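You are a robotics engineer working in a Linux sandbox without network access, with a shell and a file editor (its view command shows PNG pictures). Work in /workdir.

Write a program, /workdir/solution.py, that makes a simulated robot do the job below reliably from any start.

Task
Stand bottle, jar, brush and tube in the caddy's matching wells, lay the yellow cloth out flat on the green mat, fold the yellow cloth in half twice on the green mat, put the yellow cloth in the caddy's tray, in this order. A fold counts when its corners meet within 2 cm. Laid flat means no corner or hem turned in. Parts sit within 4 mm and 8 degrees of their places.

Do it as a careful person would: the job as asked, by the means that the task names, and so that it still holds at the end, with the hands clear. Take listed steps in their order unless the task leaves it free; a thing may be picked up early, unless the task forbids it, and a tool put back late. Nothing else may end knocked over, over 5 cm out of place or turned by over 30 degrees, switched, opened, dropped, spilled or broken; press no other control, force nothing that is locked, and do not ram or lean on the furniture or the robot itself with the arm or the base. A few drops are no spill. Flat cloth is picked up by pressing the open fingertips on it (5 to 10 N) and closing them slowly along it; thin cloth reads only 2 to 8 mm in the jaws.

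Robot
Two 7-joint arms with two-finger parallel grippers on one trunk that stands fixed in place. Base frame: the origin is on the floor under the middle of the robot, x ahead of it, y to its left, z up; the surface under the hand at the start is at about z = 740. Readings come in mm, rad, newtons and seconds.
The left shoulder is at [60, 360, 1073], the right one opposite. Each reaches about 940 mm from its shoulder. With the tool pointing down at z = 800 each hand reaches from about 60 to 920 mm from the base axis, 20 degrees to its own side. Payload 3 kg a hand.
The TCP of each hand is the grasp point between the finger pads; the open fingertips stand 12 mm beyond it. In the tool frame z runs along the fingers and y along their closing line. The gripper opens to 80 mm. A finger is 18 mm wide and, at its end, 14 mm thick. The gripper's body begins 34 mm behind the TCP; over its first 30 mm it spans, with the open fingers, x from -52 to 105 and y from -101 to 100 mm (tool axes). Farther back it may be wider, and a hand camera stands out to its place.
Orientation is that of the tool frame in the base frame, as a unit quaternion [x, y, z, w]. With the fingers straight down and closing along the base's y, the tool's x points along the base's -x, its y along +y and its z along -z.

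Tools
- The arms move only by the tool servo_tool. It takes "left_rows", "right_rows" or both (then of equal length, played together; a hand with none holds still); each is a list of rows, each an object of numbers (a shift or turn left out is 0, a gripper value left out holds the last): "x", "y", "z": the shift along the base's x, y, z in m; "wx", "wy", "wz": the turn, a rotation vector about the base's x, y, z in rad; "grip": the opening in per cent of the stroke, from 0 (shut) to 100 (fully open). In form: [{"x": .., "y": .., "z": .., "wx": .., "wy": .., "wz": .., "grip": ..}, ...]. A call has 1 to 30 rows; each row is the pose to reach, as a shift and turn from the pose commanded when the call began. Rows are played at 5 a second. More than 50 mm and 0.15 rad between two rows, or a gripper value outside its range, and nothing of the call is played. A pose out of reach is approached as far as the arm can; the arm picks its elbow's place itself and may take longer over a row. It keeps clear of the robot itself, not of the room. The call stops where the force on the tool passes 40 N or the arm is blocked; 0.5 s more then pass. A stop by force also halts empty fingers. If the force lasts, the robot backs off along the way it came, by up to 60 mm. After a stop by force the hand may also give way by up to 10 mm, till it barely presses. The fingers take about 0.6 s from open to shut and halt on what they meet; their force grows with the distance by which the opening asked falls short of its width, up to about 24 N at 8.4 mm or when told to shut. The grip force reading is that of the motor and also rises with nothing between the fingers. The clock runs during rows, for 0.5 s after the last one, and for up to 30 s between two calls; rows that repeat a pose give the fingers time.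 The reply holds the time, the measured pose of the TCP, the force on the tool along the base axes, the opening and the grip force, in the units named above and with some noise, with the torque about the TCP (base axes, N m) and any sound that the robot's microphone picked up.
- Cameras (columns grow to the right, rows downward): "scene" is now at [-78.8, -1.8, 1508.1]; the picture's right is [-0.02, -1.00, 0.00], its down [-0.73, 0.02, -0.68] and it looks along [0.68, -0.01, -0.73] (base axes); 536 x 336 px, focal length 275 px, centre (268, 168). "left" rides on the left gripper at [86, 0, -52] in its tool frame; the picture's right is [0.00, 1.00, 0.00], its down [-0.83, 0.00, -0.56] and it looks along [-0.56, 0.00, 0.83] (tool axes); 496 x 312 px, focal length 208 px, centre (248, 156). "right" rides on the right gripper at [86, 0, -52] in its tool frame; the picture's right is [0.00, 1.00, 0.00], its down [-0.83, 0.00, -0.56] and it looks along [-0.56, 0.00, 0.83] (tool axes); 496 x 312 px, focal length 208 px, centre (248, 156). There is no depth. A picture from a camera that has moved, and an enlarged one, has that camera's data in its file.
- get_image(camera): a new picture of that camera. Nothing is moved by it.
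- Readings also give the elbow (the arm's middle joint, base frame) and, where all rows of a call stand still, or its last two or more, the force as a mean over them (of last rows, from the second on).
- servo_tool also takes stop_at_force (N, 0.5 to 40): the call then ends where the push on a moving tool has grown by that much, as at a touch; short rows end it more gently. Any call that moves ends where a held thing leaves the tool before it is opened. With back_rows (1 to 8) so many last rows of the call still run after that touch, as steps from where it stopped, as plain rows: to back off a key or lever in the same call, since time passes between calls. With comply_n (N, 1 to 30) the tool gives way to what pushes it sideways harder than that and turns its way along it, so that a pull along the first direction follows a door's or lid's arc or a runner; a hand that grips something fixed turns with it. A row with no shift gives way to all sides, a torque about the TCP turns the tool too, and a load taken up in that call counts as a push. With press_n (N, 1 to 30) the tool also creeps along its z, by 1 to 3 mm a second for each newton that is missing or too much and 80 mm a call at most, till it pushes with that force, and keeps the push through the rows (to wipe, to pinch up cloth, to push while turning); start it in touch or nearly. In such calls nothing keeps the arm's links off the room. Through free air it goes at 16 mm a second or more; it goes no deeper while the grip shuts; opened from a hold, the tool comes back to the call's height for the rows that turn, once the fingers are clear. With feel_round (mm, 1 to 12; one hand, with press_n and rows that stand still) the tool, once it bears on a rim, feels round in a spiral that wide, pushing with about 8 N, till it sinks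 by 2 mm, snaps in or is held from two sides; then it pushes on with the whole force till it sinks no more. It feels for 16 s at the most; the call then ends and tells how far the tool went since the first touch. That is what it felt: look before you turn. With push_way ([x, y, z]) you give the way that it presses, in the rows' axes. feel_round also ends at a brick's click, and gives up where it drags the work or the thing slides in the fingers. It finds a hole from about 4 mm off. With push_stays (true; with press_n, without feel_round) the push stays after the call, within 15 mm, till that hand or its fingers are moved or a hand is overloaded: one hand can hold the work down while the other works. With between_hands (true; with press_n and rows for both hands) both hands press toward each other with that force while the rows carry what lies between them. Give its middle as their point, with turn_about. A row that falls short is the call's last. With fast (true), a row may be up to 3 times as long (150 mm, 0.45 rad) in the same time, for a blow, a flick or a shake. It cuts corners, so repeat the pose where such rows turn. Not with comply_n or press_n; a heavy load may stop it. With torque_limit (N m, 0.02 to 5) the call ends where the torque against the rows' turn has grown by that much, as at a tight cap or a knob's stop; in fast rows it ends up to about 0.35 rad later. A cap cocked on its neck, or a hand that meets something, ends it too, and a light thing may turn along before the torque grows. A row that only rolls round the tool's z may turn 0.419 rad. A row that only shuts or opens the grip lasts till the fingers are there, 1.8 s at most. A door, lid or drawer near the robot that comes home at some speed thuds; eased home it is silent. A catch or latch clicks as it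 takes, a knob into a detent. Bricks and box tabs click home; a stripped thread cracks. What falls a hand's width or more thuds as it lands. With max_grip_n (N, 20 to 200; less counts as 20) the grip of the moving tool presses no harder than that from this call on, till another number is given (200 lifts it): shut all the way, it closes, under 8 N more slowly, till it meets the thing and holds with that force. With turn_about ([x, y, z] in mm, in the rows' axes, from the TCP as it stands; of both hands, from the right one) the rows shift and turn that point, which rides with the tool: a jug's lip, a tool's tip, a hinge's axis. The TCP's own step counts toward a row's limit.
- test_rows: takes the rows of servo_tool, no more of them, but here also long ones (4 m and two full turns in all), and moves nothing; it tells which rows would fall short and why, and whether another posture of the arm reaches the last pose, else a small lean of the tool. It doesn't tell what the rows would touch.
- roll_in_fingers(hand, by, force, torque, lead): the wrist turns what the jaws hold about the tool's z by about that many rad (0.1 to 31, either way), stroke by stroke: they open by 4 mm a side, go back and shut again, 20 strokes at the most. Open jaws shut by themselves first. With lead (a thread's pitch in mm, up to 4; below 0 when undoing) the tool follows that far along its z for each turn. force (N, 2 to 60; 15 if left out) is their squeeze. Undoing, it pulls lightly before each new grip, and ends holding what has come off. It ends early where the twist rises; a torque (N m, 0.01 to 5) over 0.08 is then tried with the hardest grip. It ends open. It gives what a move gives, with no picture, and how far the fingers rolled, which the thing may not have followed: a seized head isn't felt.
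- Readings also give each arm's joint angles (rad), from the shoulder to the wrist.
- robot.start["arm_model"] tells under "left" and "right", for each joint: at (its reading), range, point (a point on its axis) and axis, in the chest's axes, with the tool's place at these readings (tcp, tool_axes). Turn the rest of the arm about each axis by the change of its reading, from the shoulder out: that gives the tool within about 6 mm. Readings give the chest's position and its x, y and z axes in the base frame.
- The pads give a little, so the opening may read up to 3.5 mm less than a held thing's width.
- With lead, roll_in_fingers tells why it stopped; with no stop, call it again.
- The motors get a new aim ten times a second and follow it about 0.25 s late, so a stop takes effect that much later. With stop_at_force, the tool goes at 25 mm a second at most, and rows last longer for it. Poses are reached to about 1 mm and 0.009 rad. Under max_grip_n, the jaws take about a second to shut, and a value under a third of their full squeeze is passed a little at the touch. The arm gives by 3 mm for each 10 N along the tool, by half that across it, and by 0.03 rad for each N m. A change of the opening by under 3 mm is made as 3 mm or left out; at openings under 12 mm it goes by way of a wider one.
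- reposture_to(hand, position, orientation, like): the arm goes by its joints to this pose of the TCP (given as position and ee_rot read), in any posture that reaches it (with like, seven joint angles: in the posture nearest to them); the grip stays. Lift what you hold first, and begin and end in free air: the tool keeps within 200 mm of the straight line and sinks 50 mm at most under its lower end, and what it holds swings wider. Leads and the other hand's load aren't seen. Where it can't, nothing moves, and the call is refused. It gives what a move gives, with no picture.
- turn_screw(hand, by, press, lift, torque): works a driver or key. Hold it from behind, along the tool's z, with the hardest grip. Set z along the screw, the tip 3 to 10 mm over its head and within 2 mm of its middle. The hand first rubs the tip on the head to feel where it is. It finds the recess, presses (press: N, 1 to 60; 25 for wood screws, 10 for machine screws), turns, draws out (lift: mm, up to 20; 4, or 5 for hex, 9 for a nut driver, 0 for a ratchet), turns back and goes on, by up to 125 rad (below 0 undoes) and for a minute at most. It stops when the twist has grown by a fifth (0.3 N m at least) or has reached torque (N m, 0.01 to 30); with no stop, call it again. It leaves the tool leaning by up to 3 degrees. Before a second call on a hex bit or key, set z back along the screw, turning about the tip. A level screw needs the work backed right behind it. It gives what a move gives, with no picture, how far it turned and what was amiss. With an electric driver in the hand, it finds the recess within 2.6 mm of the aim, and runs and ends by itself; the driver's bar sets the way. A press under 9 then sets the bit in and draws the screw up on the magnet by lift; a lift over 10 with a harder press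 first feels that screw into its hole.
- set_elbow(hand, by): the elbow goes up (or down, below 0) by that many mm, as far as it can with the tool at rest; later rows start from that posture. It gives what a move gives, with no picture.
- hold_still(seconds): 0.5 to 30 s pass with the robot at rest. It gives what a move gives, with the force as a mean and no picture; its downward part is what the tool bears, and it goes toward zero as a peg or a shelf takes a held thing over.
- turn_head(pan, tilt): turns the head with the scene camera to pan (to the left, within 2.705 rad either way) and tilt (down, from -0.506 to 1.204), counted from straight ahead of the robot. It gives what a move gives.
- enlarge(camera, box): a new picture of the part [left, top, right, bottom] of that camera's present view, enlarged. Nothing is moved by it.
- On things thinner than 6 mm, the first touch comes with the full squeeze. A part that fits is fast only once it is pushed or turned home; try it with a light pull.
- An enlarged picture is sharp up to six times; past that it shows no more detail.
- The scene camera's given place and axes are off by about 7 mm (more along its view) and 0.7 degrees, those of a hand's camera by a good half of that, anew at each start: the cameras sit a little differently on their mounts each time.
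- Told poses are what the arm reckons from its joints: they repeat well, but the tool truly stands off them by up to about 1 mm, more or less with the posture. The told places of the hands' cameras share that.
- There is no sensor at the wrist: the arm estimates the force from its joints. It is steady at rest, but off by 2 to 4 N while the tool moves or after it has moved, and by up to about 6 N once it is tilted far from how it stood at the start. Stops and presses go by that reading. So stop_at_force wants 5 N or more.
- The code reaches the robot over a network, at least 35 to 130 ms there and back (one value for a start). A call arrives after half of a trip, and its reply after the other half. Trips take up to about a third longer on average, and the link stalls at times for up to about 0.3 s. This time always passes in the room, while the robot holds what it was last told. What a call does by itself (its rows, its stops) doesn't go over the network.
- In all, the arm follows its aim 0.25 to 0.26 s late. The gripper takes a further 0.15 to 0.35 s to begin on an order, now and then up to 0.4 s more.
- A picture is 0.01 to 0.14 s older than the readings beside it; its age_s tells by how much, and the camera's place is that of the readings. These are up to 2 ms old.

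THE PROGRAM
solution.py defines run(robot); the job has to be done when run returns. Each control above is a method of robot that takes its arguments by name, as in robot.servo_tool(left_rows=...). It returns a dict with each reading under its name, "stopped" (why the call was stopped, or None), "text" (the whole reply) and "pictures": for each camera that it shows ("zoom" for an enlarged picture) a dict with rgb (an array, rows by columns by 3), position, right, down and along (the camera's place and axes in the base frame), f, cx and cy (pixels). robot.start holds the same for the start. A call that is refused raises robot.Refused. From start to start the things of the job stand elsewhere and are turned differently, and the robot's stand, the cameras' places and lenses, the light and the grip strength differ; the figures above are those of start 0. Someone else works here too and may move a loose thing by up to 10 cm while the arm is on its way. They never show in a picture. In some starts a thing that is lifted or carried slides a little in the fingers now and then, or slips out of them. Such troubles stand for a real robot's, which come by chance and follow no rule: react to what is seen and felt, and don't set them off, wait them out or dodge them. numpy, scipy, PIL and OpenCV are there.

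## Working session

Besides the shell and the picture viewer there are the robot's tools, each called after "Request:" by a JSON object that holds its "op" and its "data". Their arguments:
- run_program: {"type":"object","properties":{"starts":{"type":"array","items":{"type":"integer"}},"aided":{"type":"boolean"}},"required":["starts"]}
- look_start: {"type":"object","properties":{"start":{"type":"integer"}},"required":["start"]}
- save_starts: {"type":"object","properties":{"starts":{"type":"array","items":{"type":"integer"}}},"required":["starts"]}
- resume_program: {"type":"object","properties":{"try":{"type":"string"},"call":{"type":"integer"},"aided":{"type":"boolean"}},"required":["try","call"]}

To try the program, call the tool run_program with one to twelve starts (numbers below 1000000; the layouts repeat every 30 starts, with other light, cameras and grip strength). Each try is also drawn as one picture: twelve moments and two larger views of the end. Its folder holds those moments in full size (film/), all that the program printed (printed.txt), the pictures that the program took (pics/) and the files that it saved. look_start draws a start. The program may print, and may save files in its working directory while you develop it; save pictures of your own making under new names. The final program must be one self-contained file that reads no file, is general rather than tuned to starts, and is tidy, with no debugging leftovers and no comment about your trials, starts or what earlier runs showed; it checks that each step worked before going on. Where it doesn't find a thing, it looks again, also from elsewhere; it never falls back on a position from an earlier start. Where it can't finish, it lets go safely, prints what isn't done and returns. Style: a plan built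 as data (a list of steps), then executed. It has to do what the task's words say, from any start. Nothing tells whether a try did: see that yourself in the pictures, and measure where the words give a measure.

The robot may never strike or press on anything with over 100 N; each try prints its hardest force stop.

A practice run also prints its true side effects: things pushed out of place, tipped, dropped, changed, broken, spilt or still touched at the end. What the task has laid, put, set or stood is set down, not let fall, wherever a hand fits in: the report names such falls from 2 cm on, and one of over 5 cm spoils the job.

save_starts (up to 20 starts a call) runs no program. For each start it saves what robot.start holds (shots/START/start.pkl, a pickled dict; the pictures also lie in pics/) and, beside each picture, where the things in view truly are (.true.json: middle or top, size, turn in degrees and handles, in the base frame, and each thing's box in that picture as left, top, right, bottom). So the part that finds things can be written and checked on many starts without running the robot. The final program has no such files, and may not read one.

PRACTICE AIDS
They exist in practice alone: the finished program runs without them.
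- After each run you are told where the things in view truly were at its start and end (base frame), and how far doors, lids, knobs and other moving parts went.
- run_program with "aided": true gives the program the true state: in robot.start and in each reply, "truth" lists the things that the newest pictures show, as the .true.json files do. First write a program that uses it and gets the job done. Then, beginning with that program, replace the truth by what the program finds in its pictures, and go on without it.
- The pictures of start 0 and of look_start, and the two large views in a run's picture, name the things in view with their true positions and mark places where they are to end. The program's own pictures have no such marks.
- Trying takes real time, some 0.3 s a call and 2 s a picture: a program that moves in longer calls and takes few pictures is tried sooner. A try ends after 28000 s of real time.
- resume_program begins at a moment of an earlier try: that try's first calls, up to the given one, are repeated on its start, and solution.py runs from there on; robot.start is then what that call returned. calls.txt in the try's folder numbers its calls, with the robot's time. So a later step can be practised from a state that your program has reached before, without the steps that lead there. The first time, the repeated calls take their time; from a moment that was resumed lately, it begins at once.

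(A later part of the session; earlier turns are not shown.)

```bash
cd /workdir; for s in 116 119 113; do echo == $s; grep -n -A14 " hem" runs/063_start$s/log.txt | tail -70 | cut -c1-220; done
```

```text
== 116
254: hem [[-269.6, -158.1], [19.3, -168.0]]
255:  TRUE hem #103 [[22, 120, 1], [17, -166, 1], [-264, -163, 6], [-266, 128, 7]] 0.97 10.0
256- brink -204.05 66.3 7.5 3.24
257- slid [14.2, 13.9] [[1.4, 2.0, 6.2], [1.9, 0.6, 6.4]]
258-  TRUE slid #104 [[-8, 61, 1], [-7, -223, -11], [-284, -230, -10], [-296, 59, 6]] 0.95 7.0
259- snap slid #104 729.3 w 59.8 59.6 g 0.1 0.2
260-  TRUE shut #106 [[-8, 61, 1], [-6, -226, 16], [-281, -231, 17], [-296, 59, 6]] 0.97 17.0
261- snap shut #105 741.0 w 1.9 1.9 g 41.1 20.7
262- far left [-295.5, -16.8]
263-  TRUE apex #107 [[-9, -21, 1], [-8, -182, 163], [-281, -182, 166], [-294, -23, 6]] 0.61 166.0
264- far right [-6.0, -19.9]
265-  TRUE apex #108 [[-9, -21, 1], [-8, -182, 163], [-281, -182, 166], [-294, -23, 6]] 0.61 166.0
266-  TRUE down #110 [[-8, -9, 1], [-11, -27, 30], [-286, -23, 31], [-298, -13, 6]] 0.49 31.0
267- snap down #109 750.0 w 1.9 1.9 g 41.1 20.0
268-  TRUE folded #112 [[-8, -4, 1], [-13, -2, 14], [-290, -2, 8], [-298, -12, 5]] 0.5 17.0
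269- snap folded #111 755.6 w 46.2 46.2 g 0.1 0.1
--
280: hem [[-233.5, -181.0], [-78.4, -180.4]]
281:  TRUE hem #119 [[-88, -181, 1], [-86, -176, 14], [-82, 104, 8], [-91, 112, 5]] 0.5 17.0
282- brink -204.55 33.31 10.25 5.27
283- slid [15.6, 16.7] [[1.4, 1.6, 6.0], [0.7, -0.4, 5.5]]
284-  TRUE slid #120 [[-93, -226, -15], [-93, -229, 1], [-88, 54, 9], [-95, 62, 6]] 0.5 17.0
285- snap slid #120 796.7 w 60.1 60.1 g 0.0 0.1
286-  TRUE shut #122 [[-97, -229, 16], [-96, -231, 19], [-86, 49, 9], [-94, 58, 6]] 0.47 23.0
287- snap shut #121 808.2 w 2.1 2.3 g 40.9 40.6
288- far left [-225.1, -14.0]
289-  TRUE apex #123 [[-96, -183, 166], [-95, -182, 168], [-82, -36, 9], [-91, -28, 5]] 0.28 168.0
290- far right [-83.0, -30.1]
291-  TRUE apex #124 [[-96, -183, 166], [-95, -182, 168], [-82, -36, 9], [-91, -28, 5]] 0.28 168.0
292-  TRUE down #126 [[-87, -44, 38], [-86, -42, 40], [-82, -25, 7], [-90, -16, 6]] 0.26 40.0
293- snap down #125 816.8 w 2.1 2.3 g 40.9 40.9
294-  TRUE folded #128 [[-81, -23, 7], [-77, -20, 1], [-81, -25, 2], [-88, -16, 3]] 0.27 16.0
295- snap folded #127 822.2 w 45.8 46.0 g 0.1 0.0
--
314: hem [[-240.6, -175.7], [-78.5, -178.0]]
315:  TRUE hem #138 [[-93, -174, 7], [-88, -177, 1], [-93, -173, 2], [-86, -165, 3]] 0.26 16.0
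316- brink -204.05 32.92 9.84 5.67
317- slid [17.5, 17.4] [[1.5, 2.2, 5.8], [1.1, 0.4, 6.5]]
318-  TRUE slid #139 [[-95, -229, 3], [-93, -229, -8], [-96, -227, -5], [-91, -220, -3]] 0.27 14.0
319- snap slid #139 876.3 w 59.8 59.8 g 0.1 0.2
320-  TRUE shut #141 [[-100, -228, 25], [-96, -233, 22], [-100, -228, 17], [-93, -221, 13]] 0.26 26.0
321- snap shut #140 888.0 w 4.6 3.1 g 41.2 41.0
322:SETBACK 894.9 put the cloth in the t : a layer of the hem lies short of the others ['put_away', 'take_at_edge', 'grip']
323- unwound right 901.9 [-0.3, -0.3, 0.1, 2.5, 0.0, 1.0, -0.2]
324-  TRUE survey #143 [[-98, -235, 2], [-95, -234, -11], [-96, -230, -9], [-92, -223, -6]] 0.26 15.0
325- shape [[-237.0, -232.0], [-91.0, -237.0], [-89.0, -81.0], [-241.0, -86.0]] sides [146.0, 156.0, 152.0, 146.0] stray 4 gaps [4.0, 6.0, 4.0, 2.0] trueoff [140.0, 4.0, 142.0, 203.0] meet [5.0, 9.0, 12.0, 13.0, 13.0, 16
326-SETBACK 904.0 turn the packet : the cloth does not lie wholly on the mat ['check_packet', 'expect']
327-  TRUE survey #145 [[-98, -235, 2], [-95, -234, -11], [-96, -230, -9], [-92, -223, -6]] 0.26 15.0
328- shape [[-237.0, -231.0], [-91.0, -237.0], [-89.0, -80.0], [-241.0, -85.0]] sides [146.0, 156.0, 152.0, 146.0] stray 4 gaps [4.0, 6.0, 4.0, 1.0] trueoff [140.0, 4.0, 142.0, 203.0] meet [5.0, 9.0, 12.0, 13.0, 13.0, 16
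329-SETBACK 905.7 fold the cloth in half : the cloth does not lie wholly on the mat ['check_second_fold', 'expect']
330-  TRUE survey #147 [[-98, -235, 2], [-95, -234, -11], [-96, -230, -9], [-92, -223, -6]] 0.26 15.0
331- shape [[-237.0, -231.0], [-91.0, -237.0], [-89.0, -81.0], [-241.0, -86.0]] sides [146.0, 156.0, 152.0, 146.0] stray 4 gaps [4.0, 6.0, 4.0, 1.0] trueoff [140.0, 5.0, 142.0, 202.0] meet [5.0, 9.0, 12.0, 13.0, 13.0, 16
332-SETBACK 907.2 turn the strip : the sides of the cloth measure 146, 146, 152, 156 mm ['check_strip', 'expect', 'rectangle']
333-  TRUE survey #149 [[-98, -235, 2], [-95, -234, -11], [-96, -230, -9], [-92, -223, -6]] 0.26 15.0
334- shape [[-238.0, -231.0], [-92.0, -237.0], [-90.0, -81.0], [-241.0, -85.0]] sides [146.0, 156.0, 152.0, 146.0] stray 4 gaps [4.0, 7.0, 4.0, 1.0] trueoff [140.0, 4.0, 142.0, 203.0] meet [5.0, 9.0, 12.0, 13.0, 13.0, 16
335-SETBACK 908.7 fold the cloth in half : the sides of the cloth measure 146, 146, 152, 156 mm ['check_first_fold', 'expect', 'rectangle']
336-  TRUE survey #151 [[-98, -235, 2], [-95, -234, -11], [-96, -230, -9], [-92, -223, -6]] 0.26 15.0
== 119
172: hem [[-263.3, -169.7], [29.6, -151.9]]
173:  TRUE hem #65 [[-262, -170, 1], [27, -151, 4], [10, 137, 3], [-275, 124, 3]] 0.96 11.0
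174- brink -203.85 65.02 6.75 1.5
175- slid [14.0, 14.4] [[1.7, 2.3, 7.1], [3.6, 2.1, 6.3]]
176-  TRUE slid #66 [[-290, -228, -2], [0, -221, -2], [-8, 71, 2], [-292, 66, 3]] 0.96 10.0
177- snap slid #66 476.2 w 60.2 59.5 g 0.1 0.0
178-  TRUE shut #68 [[-288, -226, 16], [-1, -221, 11], [-8, 71, 2], [-293, 64, 3]] 0.96 16.0
179- snap shut #67 488.3 w 1.9 1.6 g 39.9 40.4
180- far left [-291.8, -20.0]
181-  TRUE apex #69 [[-289, -182, 160], [1, -182, 155], [-10, -17, 3], [-292, -21, 3]] 0.59 160.0
182- far right [-4.4, -19.3]
183-  TRUE apex #70 [[-289, -182, 160], [1, -182, 155], [-10, -17, 3], [-292, -21, 3]] 0.59 160.0
184-  TRUE down #72 [[-291, -28, 29], [-2, -28, 21], [-8, -14, 2], [-291, -6, 2]] 0.5 29.0
185- snap down #71 497.5 w 1.9 1.6 g 39.5 40.0
186-  TRUE folded #74 [[-288, -4, 8], [-2, -15, 3], [-8, -8, 1], [-291, -5, 1]] 0.5 12.0
187- snap folded #73 503.3 w 45.8 45.4 g 0.1 0.1
--
199: hem [[-233.9, -183.8], [-74.9, -181.2]]
200:  TRUE hem #81 [[-84, 108, 8], [-88, -180, 3], [-82, -175, 1], [-85, 110, 1]] 0.51 12.0
201- brink -202.85 34.98 10.67 4.67
202- slid [15.4, 16.3] [[3.8, 2.9, 7.3], [3.5, 2.2, 6.0]]
203-  TRUE slid #82 [[-91, 65, 8], [-94, -226, -6], [-88, -221, -5], [-92, 66, 1]] 0.5 10.0
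204- snap slid #82 547.5 w 59.8 59.5 g 0.1 0.0
205-  TRUE shut #84 [[-92, 62, 8], [-98, -228, 19], [-91, -222, 14], [-93, 64, 1]] 0.51 21.0
206- snap shut #83 559.8 w 2.2 2.6 g 40.2 39.8
207- far left [-244.7, -20.8]
208-  TRUE apex #85 [[-93, -24, 8], [-99, -181, 164], [-93, -182, 158], [-94, -22, 1]] 0.3 166.0
209- far right [-87.4, -23.3]
210-  TRUE apex #86 [[-93, -24, 8], [-99, -181, 164], [-92, -182, 158], [-94, -22, 1]] 0.3 166.0
211-  TRUE down #88 [[-95, -12, 15], [-100, -35, 37], [-94, -37, 32], [-95, -9, 1]] 0.27 37.0
212- snap down #87 569.0 w 2.2 2.6 g 39.8 40.1
213-  TRUE folded #90 [[-95, -8, 5], [-96, -10, 9], [-92, -17, 9], [-95, -8, 1]] 0.27 18.0
214- snap folded #89 574.8 w 45.8 46.1 g 0.0 0.1
--
233: hem [[-240.1, -174.7], [-77.7, -177.9]]
234:  TRUE hem #100 [[-86, -175, 5], [-87, -173, 8], [-95, -177, 9], [-86, -174, 1]] 0.27 19.0
235- brink -203.35 34.07 9.91 4.34
236- slid [17.3, 18.1] [[2.5, 1.9, 5.6], [3.4, 1.4, 5.2]]
237-  TRUE slid #101 [[-89, -226, -9], [-89, -226, -3], [-98, -231, -2], [-89, -222, -15]] 0.26 14.0
238- snap slid #101 631.4 w 59.8 60.2 g 0.1 0.0
239-  TRUE shut #103 [[-92, -229, 18], [-94, -228, 19], [-100, -229, 26], [-93, -226, 16]] 0.26 26.0
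240- snap shut #102 643.8 w 3.8 3.2 g 40.0 40.1
241:SETBACK 650.3 put the cloth in the t : a layer of the hem lies short of the others ['put_away', 'take_at_edge', 'grip']
242- unwound left 656.8 [-0.3, -0.5, 0.1, 2.6, 0.1, 1.0, -0.2]
243- unwound right 658.5 [-0.3, -0.3, 0.1, 2.5, 0.0, 1.0, -0.2]
244-  TRUE survey #105 [[-90, -226, -17], [-91, -229, -12], [-97, -233, -10], [-91, -219, -21]] 0.26 15.0
245- shape [[-237.0, -233.0], [-90.0, -231.0], [-90.0, -88.0], [-239.0, -85.0]] sides [147.0, 142.0, 149.0, 148.0] stray 5 gaps [6.0, 3.0, 2.0, 2.0] trueoff [140.0, 2.0, 131.0, 200.0] meet [6.0, 8.0, 8.0, 12.0, 13.0, 18.
246-SETBACK 660.9 turn the packet : the cloth does not lie wholly on the mat ['check_packet', 'expect']
247-  TRUE survey #107 [[-90, -226, -17], [-91, -229, -12], [-97, -233, -10], [-91, -219, -21]] 0.26 15.0
248- shape [[-237.0, -233.0], [-90.0, -230.0], [-91.0, -88.0], [-239.0, -85.0]] sides [148.0, 142.0, 149.0, 148.0] stray 5 gaps [6.0, 3.0, 1.0, 3.0] trueoff [140.0, 1.0, 131.0, 200.0] meet [6.0, 8.0, 8.0, 12.0, 13.0, 18.
249-SETBACK 662.7 fold the cloth in half : the cloth does not lie wholly on the mat ['check_second_fold', 'expect']
250-  TRUE survey #109 [[-90, -226, -17], [-91, -229, -12], [-97, -233, -10], [-91, -219, -21]] 0.26 15.0
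251- shape [[-237.0, -233.0], [-90.0, -230.0], [-90.0, -88.0], [-239.0, -85.0]] sides [147.0, 142.0, 149.0, 148.0] stray 5 gaps [6.0, 3.0, 2.0, 2.0] trueoff [140.0, 1.0, 131.0, 200.0] meet [6.0, 8.0, 8.0, 12.0, 13.0, 18.
252-SETBACK 664.5 turn the strip : the sides of the cloth measure 142, 147, 148, 149 mm ['check_strip', 'expect', 'rectangle']
253-  TRUE survey #111 [[-90, -226, -17], [-91, -229, -12], [-97, -233, -10], [-91, -219, -21]] 0.26 15.0
254- shape [[-237.0, -232.0], [-90.0, -231.0], [-90.0, -88.0], [-239.0, -85.0]] sides [147.0, 143.0, 149.0, 148.0] stray 5 gaps [6.0, 4.0, 1.0, 2.0] trueoff [140.0, 2.0, 131.0, 200.0] meet [6.0, 8.0, 8.0, 12.0, 13.0, 18.
255-SETBACK 666.1 fold the cloth in half : the sides of the cloth measure 143, 147, 148, 149 mm ['check_first_fold', 'expect', 'rectangle']
== 113
205-  TRUE shut #87 [[-290, -230, 17], [-7, -227, 15], [-1, 64, 6], [-293, 59, 1]] 0.98 17.0
206- snap shut #86 575.0 w 1.9 2.0 g 29.1 28.9
207- far left [-298.6, -18.8]
208-  TRUE apex #88 [[-292, -185, 162], [-8, -185, 157], [-5, -17, 6], [-295, -23, 1]] 0.6 162.0
209- far right [-2.5, -19.1]
210-  TRUE apex #89 [[-292, -185, 162], [-8, -185, 157], [-5, -17, 6], [-295, -23, 1]] 0.59 162.0
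211-  TRUE down #91 [[-293, -25, 30], [-11, -27, 27], [-7, -4, 8], [-296, -6, 1]] 0.5 30.0
212- snap down #90 583.8 w 1.9 2.0 g 29.3 28.6
213-  TRUE folded #93 [[-296, -3, 9], [-4, -6, 10], [-4, -3, 4], [-297, -4, 1]] 0.49 11.0
214- snap folded #92 589.4 w 45.9 46.0 g 0.0 0.0
--
225: hem [[-237.2, -187.0], [-77.7, -184.7]]
226:  TRUE hem #100 [[-89, 112, 9], [-88, -182, 11], [-86, -184, 4], [-91, 112, 1]] 0.51 11.0
227- brink -207.55 38.39 10.07 4.93
228- slid [15.6, 17.1] [[1.9, 2.3, 6.3], [1.2, 2.5, 6.7]]
229-  TRUE slid #101 [[-84, 62, 9], [-93, -231, -3], [-91, -228, -14], [-86, 64, 1]] 0.51 9.0
230- snap slid #101 630.7 w 60.0 60.0 g 0.0 0.0
231-  TRUE shut #103 [[-83, 59, 9], [-100, -233, 18], [-101, -232, 16], [-85, 60, 1]] 0.5 19.0
232- snap shut #102 642.4 w 2.6 2.4 g 29.1 28.5
233- far left [-235.4, -26.5]
234-  TRUE apex #104 [[-84, -31, 9], [-100, -185, 166], [-100, -185, 166], [-86, -30, 1]] 0.29 166.0
235- far right [-79.5, -35.7]
236-  TRUE apex #105 [[-84, -31, 9], [-100, -185, 166], [-100, -185, 166], [-86, -30, 1]] 0.29 166.0
237-  TRUE down #107 [[-83, -27, 11], [-94, -48, 37], [-93, -49, 38], [-83, -26, 1]] 0.26 38.0
238- snap down #106 651.2 w 2.6 2.4 g 29.2 29.0
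239-  TRUE folded #109 [[-83, -25, 6], [-87, -27, 9], [-86, -26, 11], [-83, -26, 1]] 0.26 21.0
240- snap folded #108 656.6 w 46.1 45.8 g 0.0 0.1
--
259: hem [[-236.9, -179.4], [-80.1, -179.0]]
260:  TRUE hem #119 [[-89, -177, 6], [-90, -174, 9], [-90, -174, 11], [-89, -177, 1]] 0.27 22.0
261- brink -207.55 33.87 10.06 4.8
262- slid [18.5, 18.7] [[1.7, 2.5, 6.4], [1.7, 3.8, 7.0]]
263-  TRUE slid #120 [[-91, -231, -12], [-91, -229, -6], [-93, -231, -5], [-92, -221, -20]] 0.26 15.0
264- snap slid #120 711.2 w 60.0 59.8 g 0.0 0.0
265-  TRUE shut #122 [[-98, -236, 18], [-100, -233, 18], [-104, -238, 22], [-109, -220, 7]] 0.26 25.0
266- snap shut #121 722.0 w 6.0 4.7 g 21.7 18.2
267-  TRUE apex #123 [[-98, -158, 212], [-100, -156, 207], [-105, -152, 213], [-109, -159, 192]] 0.07 213.0
268- snap apex #123 726.1 w 5.4 3.9 g 19.3 29.7
269-  TRUE down #125 [[-367, -103, 45], [-369, -101, 41], [-374, -102, 48], [-378, -100, 25]] 0.23 48.0
270- snap down #124 740.5 w 5.5 4.1 g 20.4 29.0
271-  TRUE folded #127 [[-361, -132, 12], [-363, -123, 13], [-367, -129, 15], [-377, -122, 5]] 0.27 29.0
272- snap folded #126 745.9 w 29.5 30.1 g 0.1 0.1
273- unwound right 753.6 [-0.3, -0.3, 0.1, 2.5, 0.0, 1.0, -0.2]
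274-  TRUE intray #129 [[70, -75, 12], [69, -66, 13], [65, -72, 15], [55, -65, 5]] 0.27 29.0
--
343:SETBACK 956.1 lay the cloth out flat : a hem of the cloth is out of line ['check_flat', 'expect', 'rectangle']
344-ACT iron
345- line 0 [-8.0, -10.0, -11.0] [278.0, 278.0, 276.0] 6.0
346- line 0.5 [-12.0, -15.0, -17.0] [275.0, 273.0, 272.0] 5.0
347- line 1 [-18.0, -19.0, -19.0] [260.0, 241.0, 213.0] 60.0
348- no stroke left
349- stroke right [-119.1, 98.7] [-32.0, 103.4] 120 -0.5 False False
350- line 0 [2.0, 3.0, 2.0] [294.0, 295.0, 295.0] 0.0
351-  TRUE survey #163 [[-288, 117, 6], [-31, 103, 1], [21, -151, 1], [-258, -161, 12]] 0.93 12.0
352- shape [[-266.0, -167.0], [22.0, -153.0], [-8.0, 144.0], [-295.0, 118.0]] sides [288.0, 298.0, 288.0, 286.0] stray 33 gaps [6.0, 6.0, 46.0, 2.0] trueoff [9.0, 2.0, 47.0, 7.0] meet [257.0, 259.0, 279.0, 280.0, 348.0, 
353:SETBACK 961.9 lay the cloth out flat : a hem of the cloth is out of line ['check_flat', 'expect', 'rectangle']
354-ACT flip
355-  TRUE take_edge #164 [[-288, 117, 6], [-31, 103, 1], [21, -151, 1], [-258, -161, 12]] 0.93 12.0
356-  TRUE take_edge #165 [[-288, 117, 6], [-31, 103, 1], [21, -151, 1], [-258, -161, 12]] 0.93 12.0
357-  TRUE pinched #166 [[-288, 112, 6], [-28, 95, 1], [22, -144, 12], [-248, -168, 15]] 0.9 18.0
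358- pinch left 976.9 [-244.0, -149.2] 40.0 lean 0.12 z 14.7 w 0.0 11.6 MISS
359- pinch right 976.9 [-0.1, -134.7] 40.0 lean 0.12 z 14.8 w 2.6 29.2 OK
360-  TRUE take_edge #167 [[-288, 112, 6], [-28, 95, 1], [22, -144, 12], [-248, -168, 15]] 0.9 18.0
361-  TRUE pinched #168 [[-295, 96, 6], [-33, 92, 1], [22, -144, 12], [-245, -177, 12]] 0.88 18.0
362- pinch left 987.3 [-233.5, -147.1] 43.0 lean 0.12 z 14.6 w 0.0 14.4 MISS
363-  TRUE take_edge #169 [[-295, 96, 6], [-33, 92, 1], [22, -144, 12], [-245, -178, 12]] 0.88 18.0
364-  TRUE pinched #170 [[-303, 79, 6], [-40, 91, 1], [21, -144, 12], [-231, -173, 20]] 0.83 23.0
365- pinch left 998.6 [-225.2, -152.2] 46.0 lean 0.12 z 14.8 w 2.4 29.1 OK
366-STOP 1003.2 stopped in row 4 (right hand): the force on the tool changed by as much as was asked; the 
367- stretch 1003.2 225.57
```

```bash
cd /workdir; cat src/70_fold.py; cat src/90_run.py
```

```text
# ---------------------------------------------------------------- folding the cloth and putting it away

SLIDE_PRESS, SLIDE_OPENING = 6.0, 60.0

# Ways of the nearer fingertip of each hand, as (v, height, roll, opening). These count from the table's edge.
BEFORE_THE_EDGE = [(-50, 70, 0.2, 70), (-50, 10, 1.0, 70), (-48, -32, 1.0, 70)]
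UNDER_THE_HEM = [(-7, -32, 1.0, 70)]
CLOSING = [(-5, 3, 1.0, opening) for opening in (70, 59, 48, 36, 24, 14, 8, 3, 0, 0)]
RAISING = [(-5, 55, 0.6, 0), (-5, 150, 0.25, 0), (22, 143, 0.0, 0)]
LIFTING_OFF = [(-5, 55, 0.6, 0), (15, 110, 0.3, 0), (50, 185, 0.0, 0)]

# These count from where the hem is set down. As the jaws open, the flap that they held is stroked flat.
FORWARDS = [(-45, 52, -0.2, 0), (0, 6, -0.25, 0)]
STROKING_FORWARDS = [(-3, 6, -0.25, 10), (-6, 7, -0.125, 22), (-8, 10, 0, 36), (-8, 17, 0, 46), (-8, 17, 0, 46),
                     (-1, 16, 0, 46), (6, 13, 0, 46), (12, 9, 0, 46), (19, 5, 0, 46)]
BACKWARDS = [(120, 175, 0.0, 0), (120, 130, 0.0, 0), (62, 64, 0.15, 0), (0, 6, 0.25, 0)]
STROKING_BACKWARDS = [(-7, 5, 0.25, 10), (-16, 6, 0.125, 22), (-24, 10, 0, 30), (-24, 18, 0, 30), (-24, 18, 0, 30),
                      (-31, 17, 0, 30), (-37, 14, 0, 30), (-43, 10, 0, 30)]

# Ways of the cloth's middle over the mat, as (u, v, turn).
STRIP_TURN = [(-138, -70, -0.26), (-138, -58, -0.52), (-140, -48, -0.79), (-145, -42, -1.05), (-152, -38, -1.31),
              (-160, -34, -np.pi / 2)]
PACKET_TURN = [(-160, -85, -0.8), (-160, -100, -np.pi / 2)]


@dataclass(frozen=True)
class Hem:
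    """How the hands take a hem at the table's edge, and lay it down."""
    lane: float         # where its middle is along the mat
    overhang: float
    insets: dict        # of the hands from its ends
    leans: dict         # of the hands, apart
    bed: float          # the height of what it is laid on
    short: float        # by how much the fingertips stay short of where it is to lie
    aside: float        # how far to the right it is laid, to allow for the shift of its layers in later handling
    thickness: float    # what the right jaws read at least when they hold all its layers


SINGLE_HEM = Hem(lane=-147.0, overhang=24.0, insets={LEFT: 14.0, RIGHT: 14.0}, leans={LEFT: 0.0, RIGHT: 0.0},
                 bed=3.0, short=12.0, aside=0.0, thickness=0.7)
DOUBLE_HEM = Hem(lane=-160.0, overhang=26.0, insets={LEFT: 10.0, RIGHT: 14.0}, leans={LEFT: 0.21, RIGHT: 0.33},
                 bed=8.0, short=19.0, aside=3.5, thickness=2.15)
FOURFOLD_HEM = replace(DOUBLE_HEM, overhang=28.0, bed=10.0, thickness=3.3)
LEAST_HALF_HEM = 72.0


def facing(hand, frame, u, v, height, lean=0.0):
    """The pose in which the hand faces the other one along the frame's u."""
    yaw = frame.angle + np.pi * (hand == RIGHT)
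    return pose(frame.at(u, v, height), yaw, lean, yaw)


def fingertip_way(frames, hem, way, bed=0.0):
    """The poses that lead the inner edge of each nearer fingertip that way through its hand's frame."""
    paths = {hand: [] for hand in HANDS}
    for (v, height, roll, opening), (hand, frame) in product(way, frames.items()):
        upright, rolled = facing(hand, frame, 0, v, bed + height, hem.leans[hand]), Rotation.from_rotvec(roll * frame.u)
        turn = rolled * rotation(upright)
        point = upright[:3] - FINGERTIP * turn.apply(UP) + opening / 2 * rolled.apply(frame.v)
        paths[hand].append(reaching(hand, pose_of(point, turn, upright[5])))
    return paths


def openings_of(way):
    return [opening for *_, opening in way]


class Folding(Spreading):
    """Slides the near hem over the table's edge, takes it there by its faces and lays it where it belongs."""

    def slide(self, frames, stands):
        """Presses the open fingertips on the cloth, each hand at its (u, v, lean), and moves from frame to frame."""
        def poses(frame, height=None):
            return {hand: reaching(hand, facing(hand, frame, u, v, height or self.arms.height(hand), lean))
                    for hand, (u, v, lean) in stands.items()}

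        self.bench.travel(poses(frames[0], 50), dict.fromkeys(stands, SLIDE_OPENING))
        self.arms.move(poses(frames[0], 24), step=8, stop_at_force=15, may_stop=True)
        self.arms.jaws(dict.fromkeys(stands, [SLIDE_OPENING] * 6), press_n=SLIDE_PRESS)
        self.arms.move({hand: [poses(frame)[hand] for frame in frames[1:]] for hand in stands},
                       step=10, gently=True, press_n=SLIDE_PRESS)
        log(" slid", [self.arms.height(h).round(1).item() for h in stands], [self.arms.force(h).tolist() for h in stands])  #D
        self.arms.shift(stands, 40 * UP, step=15)
        snap(self, "slid")  #D

    def turn(self, way, stands):
        """Turns the folded cloth by a quarter, clockwise."""
        mat, (a, b, c, d) = self.bench.mat, self.corners(self.cloth)
        start = middle_between({LEFT: (a + d) / 2, RIGHT: (b + c) / 2})
        self.slide([start, *(Frame(mat.at(u, v), mat.angle + turn) for u, v, turn in way)], stands)

    def turn_strip(self):
        a, b, _, d = self.corners(self.cloth)
        if apart(a, b) > apart(a, d):
            self.turn(STRIP_TURN, {LEFT: (-98, 0, 0.12), RIGHT: (98, 0, 0.12)})

    def turn_packet(self):
        self.turn(PACKET_TURN, {RIGHT: (0, 0, 0.0)})

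    def find_ends(self, hem, ends):
        """The ends of the near hem from close by, and the pictures of them."""
        middle, half = middle_between(ends), max(apart(*ends.values()) / 2, LEAST_HALF_HEM)
        self.bench.travel({hand: reaching(hand, facing(hand, middle, SIDEWAYS[hand] * (half - hem.insets[hand]),
                                                       15, 90, hem.leans[hand])) for hand in HANDS})
        views = {hand: self.cameras.look(hand) for hand in HANDS}
        ends = {hand: Silhouette(views[hand], end, 80, 0.5, hem.bed).corner(-middle.v, SIDEWAYS[hand] * middle.u)
                for hand, end in ends.items()}
        log(" hem", self.bench.mat.local(list(ends.values()))); true_cloth(self.bench.mat, "hem")  #D
        return ends, views.values()

    def take_at_edge(self, hem):
        """Ends with the near hem in both hands. Gives for each of them its frame on the table's edge."""
        mat, ends, edge = self.bench.mat, dict(zip(HANDS, self.corners(self.cloth))), None
        for _ in range(3):
            ends, views = self.find_ends(hem, ends)
            edge = edge or Frame(mat.at(hem.lane, find_brink(views, mat, self.bench.mat_half)), mat.angle)
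            half = max(apart(*ends.values()) / 2, LEAST_HALF_HEM)
            places = {hand: SIDEWAYS[hand] * (half - hem.insets[hand]) for hand in HANDS}
            self.slide([middle_between(ends), Frame(edge.at(0, -hem.overhang), edge.angle)],
                       {hand: (u, 88, hem.leans[hand]) for hand, u in places.items()})
            frames = {hand: Frame(edge.at(u, 0), edge.angle) for hand, u in places.items()}
            if self.grip(hem, frames):
                return frames
            ends = {hand: edge.at(SIDEWAYS[hand] * half, -hem.overhang) for hand in HANDS}
        raise Setback("the hem could not be gripped")

    def grip(self, hem, frames):
        """Takes the overhanging hem from below and above. Where a hand misses it, both leave it as it lay."""
        way = partial(fingertip_way, frames, hem)
        self.arms.move(way(BEFORE_THE_EDGE), step=25, opening=dict.fromkeys(HANDS, openings_of(CLOSING)[0]))
        self.arms.move(way(UNDER_THE_HEM), step=12, stop_at_force=15)
        self.arms.move(way(CLOSING[:1]), step=8)
        self.arms.perform(way(CLOSING[1:]), openings_of(CLOSING[1:]))
        for force in (20, 200):
            self.arms.jaws(dict.fromkeys(HANDS, 0), max_grip_n=force)
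        snap(self, "shut", HANDS)  #D
        is_held = all(map(self.arms.holds, HANDS))
        if is_held and self.has_all_layers(hem):
            self.held = {hand: Pinch(frame.origin, -frame.v, 0.0, self.arms.yaw[hand])
                         for hand, frame in frames.items()}
            return True
        self.arms.perform(way(CLOSING[::-1]), openings_of(CLOSING[::-1]))
        self.arms.move(way(UNDER_THE_HEM + BEFORE_THE_EDGE[::-1]), step=15)
        if is_held:
            raise Setback("a layer of the hem lies short of the others")
        return False

    def has_all_layers(self, hem):
        return self.arms.width(RIGHT) > hem.thickness

    def lay_down(self, hem, frames, lowering, stroking):
        way = partial(fingertip_way, frames, hem, bed=hem.bed)
        self.arms.move(way(lowering), step=12, gently=True)
        snap(self, "down", HANDS)  #D
        self.check_hold()
        if not self.has_all_layers(hem):
            raise Setback("a layer of the hem slipped out of the fingers")
        self.arms.perform(way(stroking), openings_of(stroking))
        self.held = {}
        self.arms.jaws(dict.fromkeys(HANDS, openings_of(stroking)[-1:] * 6), press_n=SLIDE_PRESS)
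        self.arms.shift(HANDS, 45 * UP, step=15)
        snap(self, "folded", HANDS)  #D

    def fold(self, hem):
        """Lifts the near hem, looks where the far corners have come to lie, and lays it on them."""
        self.throws, self.last = MOST_THROWS, None
        frames, far = self.take_at_edge(hem), {}
        self.arms.move(fingertip_way(frames, hem, RAISING), step=15, gently=True)
        self.check_hold()
        for hand, frame in frames.items():
            cloth = Silhouette(self.cameras.look(hand), frame.at(0, 175), 110, 0.5, hem.bed)
            far[hand] = frame.local(cloth.corner(frame.v, SIDEWAYS[hand] * frame.u))
            log(" far", hand, self.bench.mat.local(frame.at(*far[hand]))); true_cloth(self.bench.mat, "apex")  #D
        aside = hem.aside + np.mean([far[hand][0] - SIDEWAYS[hand] * hem.insets[hand] for hand in HANDS])
        aims = {hand: Frame(frame.at(aside, far[hand][1] - hem.short), frame.angle) for hand, frame in frames.items()}
        self.lay_down(hem, aims, FORWARDS, STROKING_FORWARDS)

    def put_away(self):
        """Carries the packet by its open side, so that its layers stay together, and draws it taut into the tray."""
        self.bench.survey_caddy()
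        self.bench.park(LEFT)
        tray, frames = self.bench.caddy, self.take_at_edge(FOURFOLD_HEM)
        self.arms.move(fingertip_way(frames, FOURFOLD_HEM, LIFTING_OFF), step=15, gently=True)
        self.check_hold()
        snap(self, "apex")  #D
        half = apart(*(frame.origin for frame in frames.values())) / 2
        aims = {hand: Frame(tray.at(SIDEWAYS[hand] * half, -40), tray.angle) for hand in HANDS}
        self.arms.move(fingertip_way(aims, FOURFOLD_HEM, BACKWARDS[:1], FOURFOLD_HEM.bed), step=12, gently=True)
        self.arms.rest(1.5)
        self.lay_down(FOURFOLD_HEM, aims, BACKWARDS[1:], STROKING_BACKWARDS)

    def check_meeting(self, corners, numbers, slack):
        """The layers have to end together at the corners with these numbers."""
        log(" ragged", self.cloth.raggedness(corners))  #D
        if self.cloth.raggedness(corners)[numbers].max() > slack:
            raise Setback("the corners of the cloth do not meet")

    def check_first_fold(self):
        self.check_meeting(self.expect(SIDE, SIDE / 2, 13), [2, 3], 11.5)

    def check_strip(self):
        self.expect(SIDE, SIDE / 2, 17)

    def check_second_fold(self):
        self.check_meeting(self.expect(SIDE / 2, SIDE / 2, 14), [2], 8.5)

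    def check_packet(self):
        self.expect(SIDE / 2, SIDE / 2, 19)

    def check_put_away(self):
        tray = self.bench.caddy
        self.bench.park(*HANDS)
        self.bench.travel({LEFT: pose(tray.at(0, -20, 240), tray.angle + np.pi / 2)})
        rough = Silhouette(self.cameras.look(LEFT), tray.origin, 300, height=FLOOR + 4)
        margins = rough.outline + 30 * unit(rough.outline - rough.middle)
        self.cloth = Silhouette(self.cameras.look(LEFT, margins), rough.middle, 300, height=FLOOR + 4)
        true_cloth(tray, "intray"); shape(self); log(" tray", tray.local(self.cloth.outline).min(0), tray.local(self.cloth.outline).max(0))  #D
        if np.abs(tray.local(self.cloth.outline)).max() > TRAY_HALF:
            raise Setback("the cloth does not lie within the tray")
        corners = self.rectangle(SIDE / 2, SIDE / 2, 26)
        self.check_meeting(corners, [1], 10.5)
        if self.cloth.gaps(corners)[1] > 8.5:
            raise Setback("the layers of the cloth have fanned out")


# ---------------------------------------------------------------- the plan

TIME_LIMIT = 4000.0


@dataclass
class Step:
    """Both act and check raise a Setback where something is amiss."""
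    name: str
    act: Callable
    check: Callable
    tries: int
    builds_on_last: bool = False


def make_plan(bench, stowing, folding):
    return [
        Step("find the mat, the caddy and the items", bench.look_round, bench.survey_caddy, 4),
        *[Step(f"stand the {item.name} in its well", partial(stowing.stand, item), partial(stowing.check, item),
               tries=12, builds_on_last=item is not ITEMS[0]) for item in ITEMS],
        Step("find the cloth", bench.survey_mat, folding.survey, 3),
        Step("lay the cloth out flat on the mat", folding.lay_out, folding.check_flat, 120),
        *[Step(name, act, check, tries, builds_on_last=True) for name, act, check, tries in (
            ("fold the cloth in half", partial(folding.fold, SINGLE_HEM), folding.check_first_fold, 40),
            ("turn the strip", folding.turn_strip, folding.check_strip, 40),
            ("fold the cloth in half again", partial(folding.fold, DOUBLE_HEM), folding.check_second_fold, 40),
            ("turn the packet", folding.turn_packet, folding.check_packet, 40),
            ("put the cloth in the tray", folding.put_away, folding.check_put_away, 6))],
        Step("leave all items in their wells", stowing.restore, partial(stowing.check, ITEMS[-1]), 6),
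    ]


def succeeds(arms, name, *actions):
    """Whether the actions went through; what stopped them is reported, so that the hands can still be cleared."""
    try:
        for action in actions:
            action()
    except Exception as trouble:
        setback(name, trouble)  #D
        report(arms, f"{name}: {trouble}")
        return False
    return True


def report(arms, text):
    print(f"{arms.readings['time']:5.0f} s  {text}")


def execute(plan, arms, recover):
    """Works through the plan. After a setback it goes back to the last step whose result is still there."""
    index = 0
    while index < len(plan) and plan[index].tries > 0 and arms.readings["time"] < TIME_LIMIT:
        step = plan[index]
        step.tries -= 1
        has_acted = succeeds(arms, step.name, step.act)
        if not has_acted:
            succeeds(arms, "let go", recover)
        if (has_acted or not step.builds_on_last) and succeeds(arms, step.name, step.check):
            done(step.name, arms)  #D
            report(arms, f"{step.name}: done")
            index += 1
            continue
        while plan[index].builds_on_last and not succeeds(arms, plan[index - 1].name, plan[index - 1].check):
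            index -= 1
    return plan[index:]


def run(robot):
    robot = prepare(robot)  #D
    bench = Bench(robot)
    stowing, folding = Stowing(bench), Folding(bench)
    plan = make_plan(bench, stowing, folding)
    plan = trimmed(plan, bench, folding)  #D
    left_over = execute(plan, bench.arms, folding.let_go)
    succeeds(bench.arms, "let go", folding.let_go)
    left_over = left_over[:1]  #D
    print("Not done: " + "; ".join(step.name for step in left_over) if left_over else "All is done.")
```

```bash
cd /workdir; cat dev/jw.py; cat dev/pa.py; ls runs | sed 's/_start.*//' | sort | uniq -c | tail -20
```

```text
# dev/jw.py RUN..: jaw widths at the edge grasps with the true heights of the corners at the apex
import sys,re,glob,ast,numpy as np
for run in sys.argv[1:]:
  for d in sorted(glob.glob(f'/workdir/runs/{run}_*')):
    L=open(d+'/log.txt').read().split('\n'); out=[]
    for i,l in enumerate(L):
        if l.startswith(' snap shut'):
            w=l.split(); ap=[k for k in L[i+1:i+6] if 'TRUE apex' in k]; dn=[k.split() for k in L[i+1:i+12] if k.startswith(' snap down')]
            z=sorted(c[2] for c in ast.literal_eval(re.search(r'\[\[.*\]\]',ap[0])[0]) if c[2]>60) if ap else 'miss'
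            out.append(f"{w[5]},{w[6]}"+(f">{dn[0][5]},{dn[0][6]}" if dn else '')+f" z{z}")
    print(d.split('/')[-1],' | '.join(out))
# dev/pa.py RUN..: layers (bottom to top) at the stack corner before and after the put-away, against the bottom one
import sys,re,glob,ast,numpy as np
A=[]
for run in sys.argv[1:]:
 for d in sorted(glob.glob(f'/workdir/runs/{run}_*')):
    s=d.split('start')[-1]; L=open(d+'/log.txt').read().split('\n'); order=None
    for i,l in enumerate(L):
        if l.startswith(' hem'):
            T={}; far=[]
            for k in L[i+1:i+24]:
                if 'TRUE' in k and k.split()[1] not in T: T[k.split()[1]]=np.array(ast.literal_eval(re.search(r'\[\[.*\]\]',k)[0]))
                if k.startswith(' far'): far.append(1)
                if k.startswith(' snap folded') or k.startswith('SETBACK'): break
            if 'folded' not in T: continue
            c=T['hem']; o=np.argsort(c[:,1])
            if np.ptp(c[:,0])>200: top1=set(o[:2]); continue
            if far: near,fr=set(o[:2]),set(o[2:]); order=[*(fr-top1),*(fr&top1),*(near&top1),*(near-top1)]; continue
            if len(order)!=4: continue
            r=[(T[t][order]-T[t][order[0]])[1:] for t in('hem','shut','down','folded')]
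            if np.abs(r[0]).max()>40: continue
            f=lambda a:' '.join('%3d'%x for x in np.ravel(a)); A.append(r)
            print(f"{run}_{s:3} v: {f(r[0][:,1])} | shut {f(r[1][:,1])} | down z {f(r[2][:,2])} | end {f(r[3][:,1])}   u: {f(r[0][:,0])} | {f(r[3][:,0])}   z: {f(r[0][:,2])} | {f(r[3][:,2])}")
A=np.array(A); np.set_printoptions(precision=1,suppress=True); print('before',np.median(A[:,0],0).T,'after',np.median(A[:,3],0).T,'sd',A[:,3].std(0).T,sep='\n')
     12 044
     12 045
      1 046
     12 047
      1 048
      1 049
      1 050
      1 051
      1 052
      1 053
     12 054
      1 055
      1 056
     12 057
     12 058
     12 059
      1 060
      1 061
      1 062
     12 063
```

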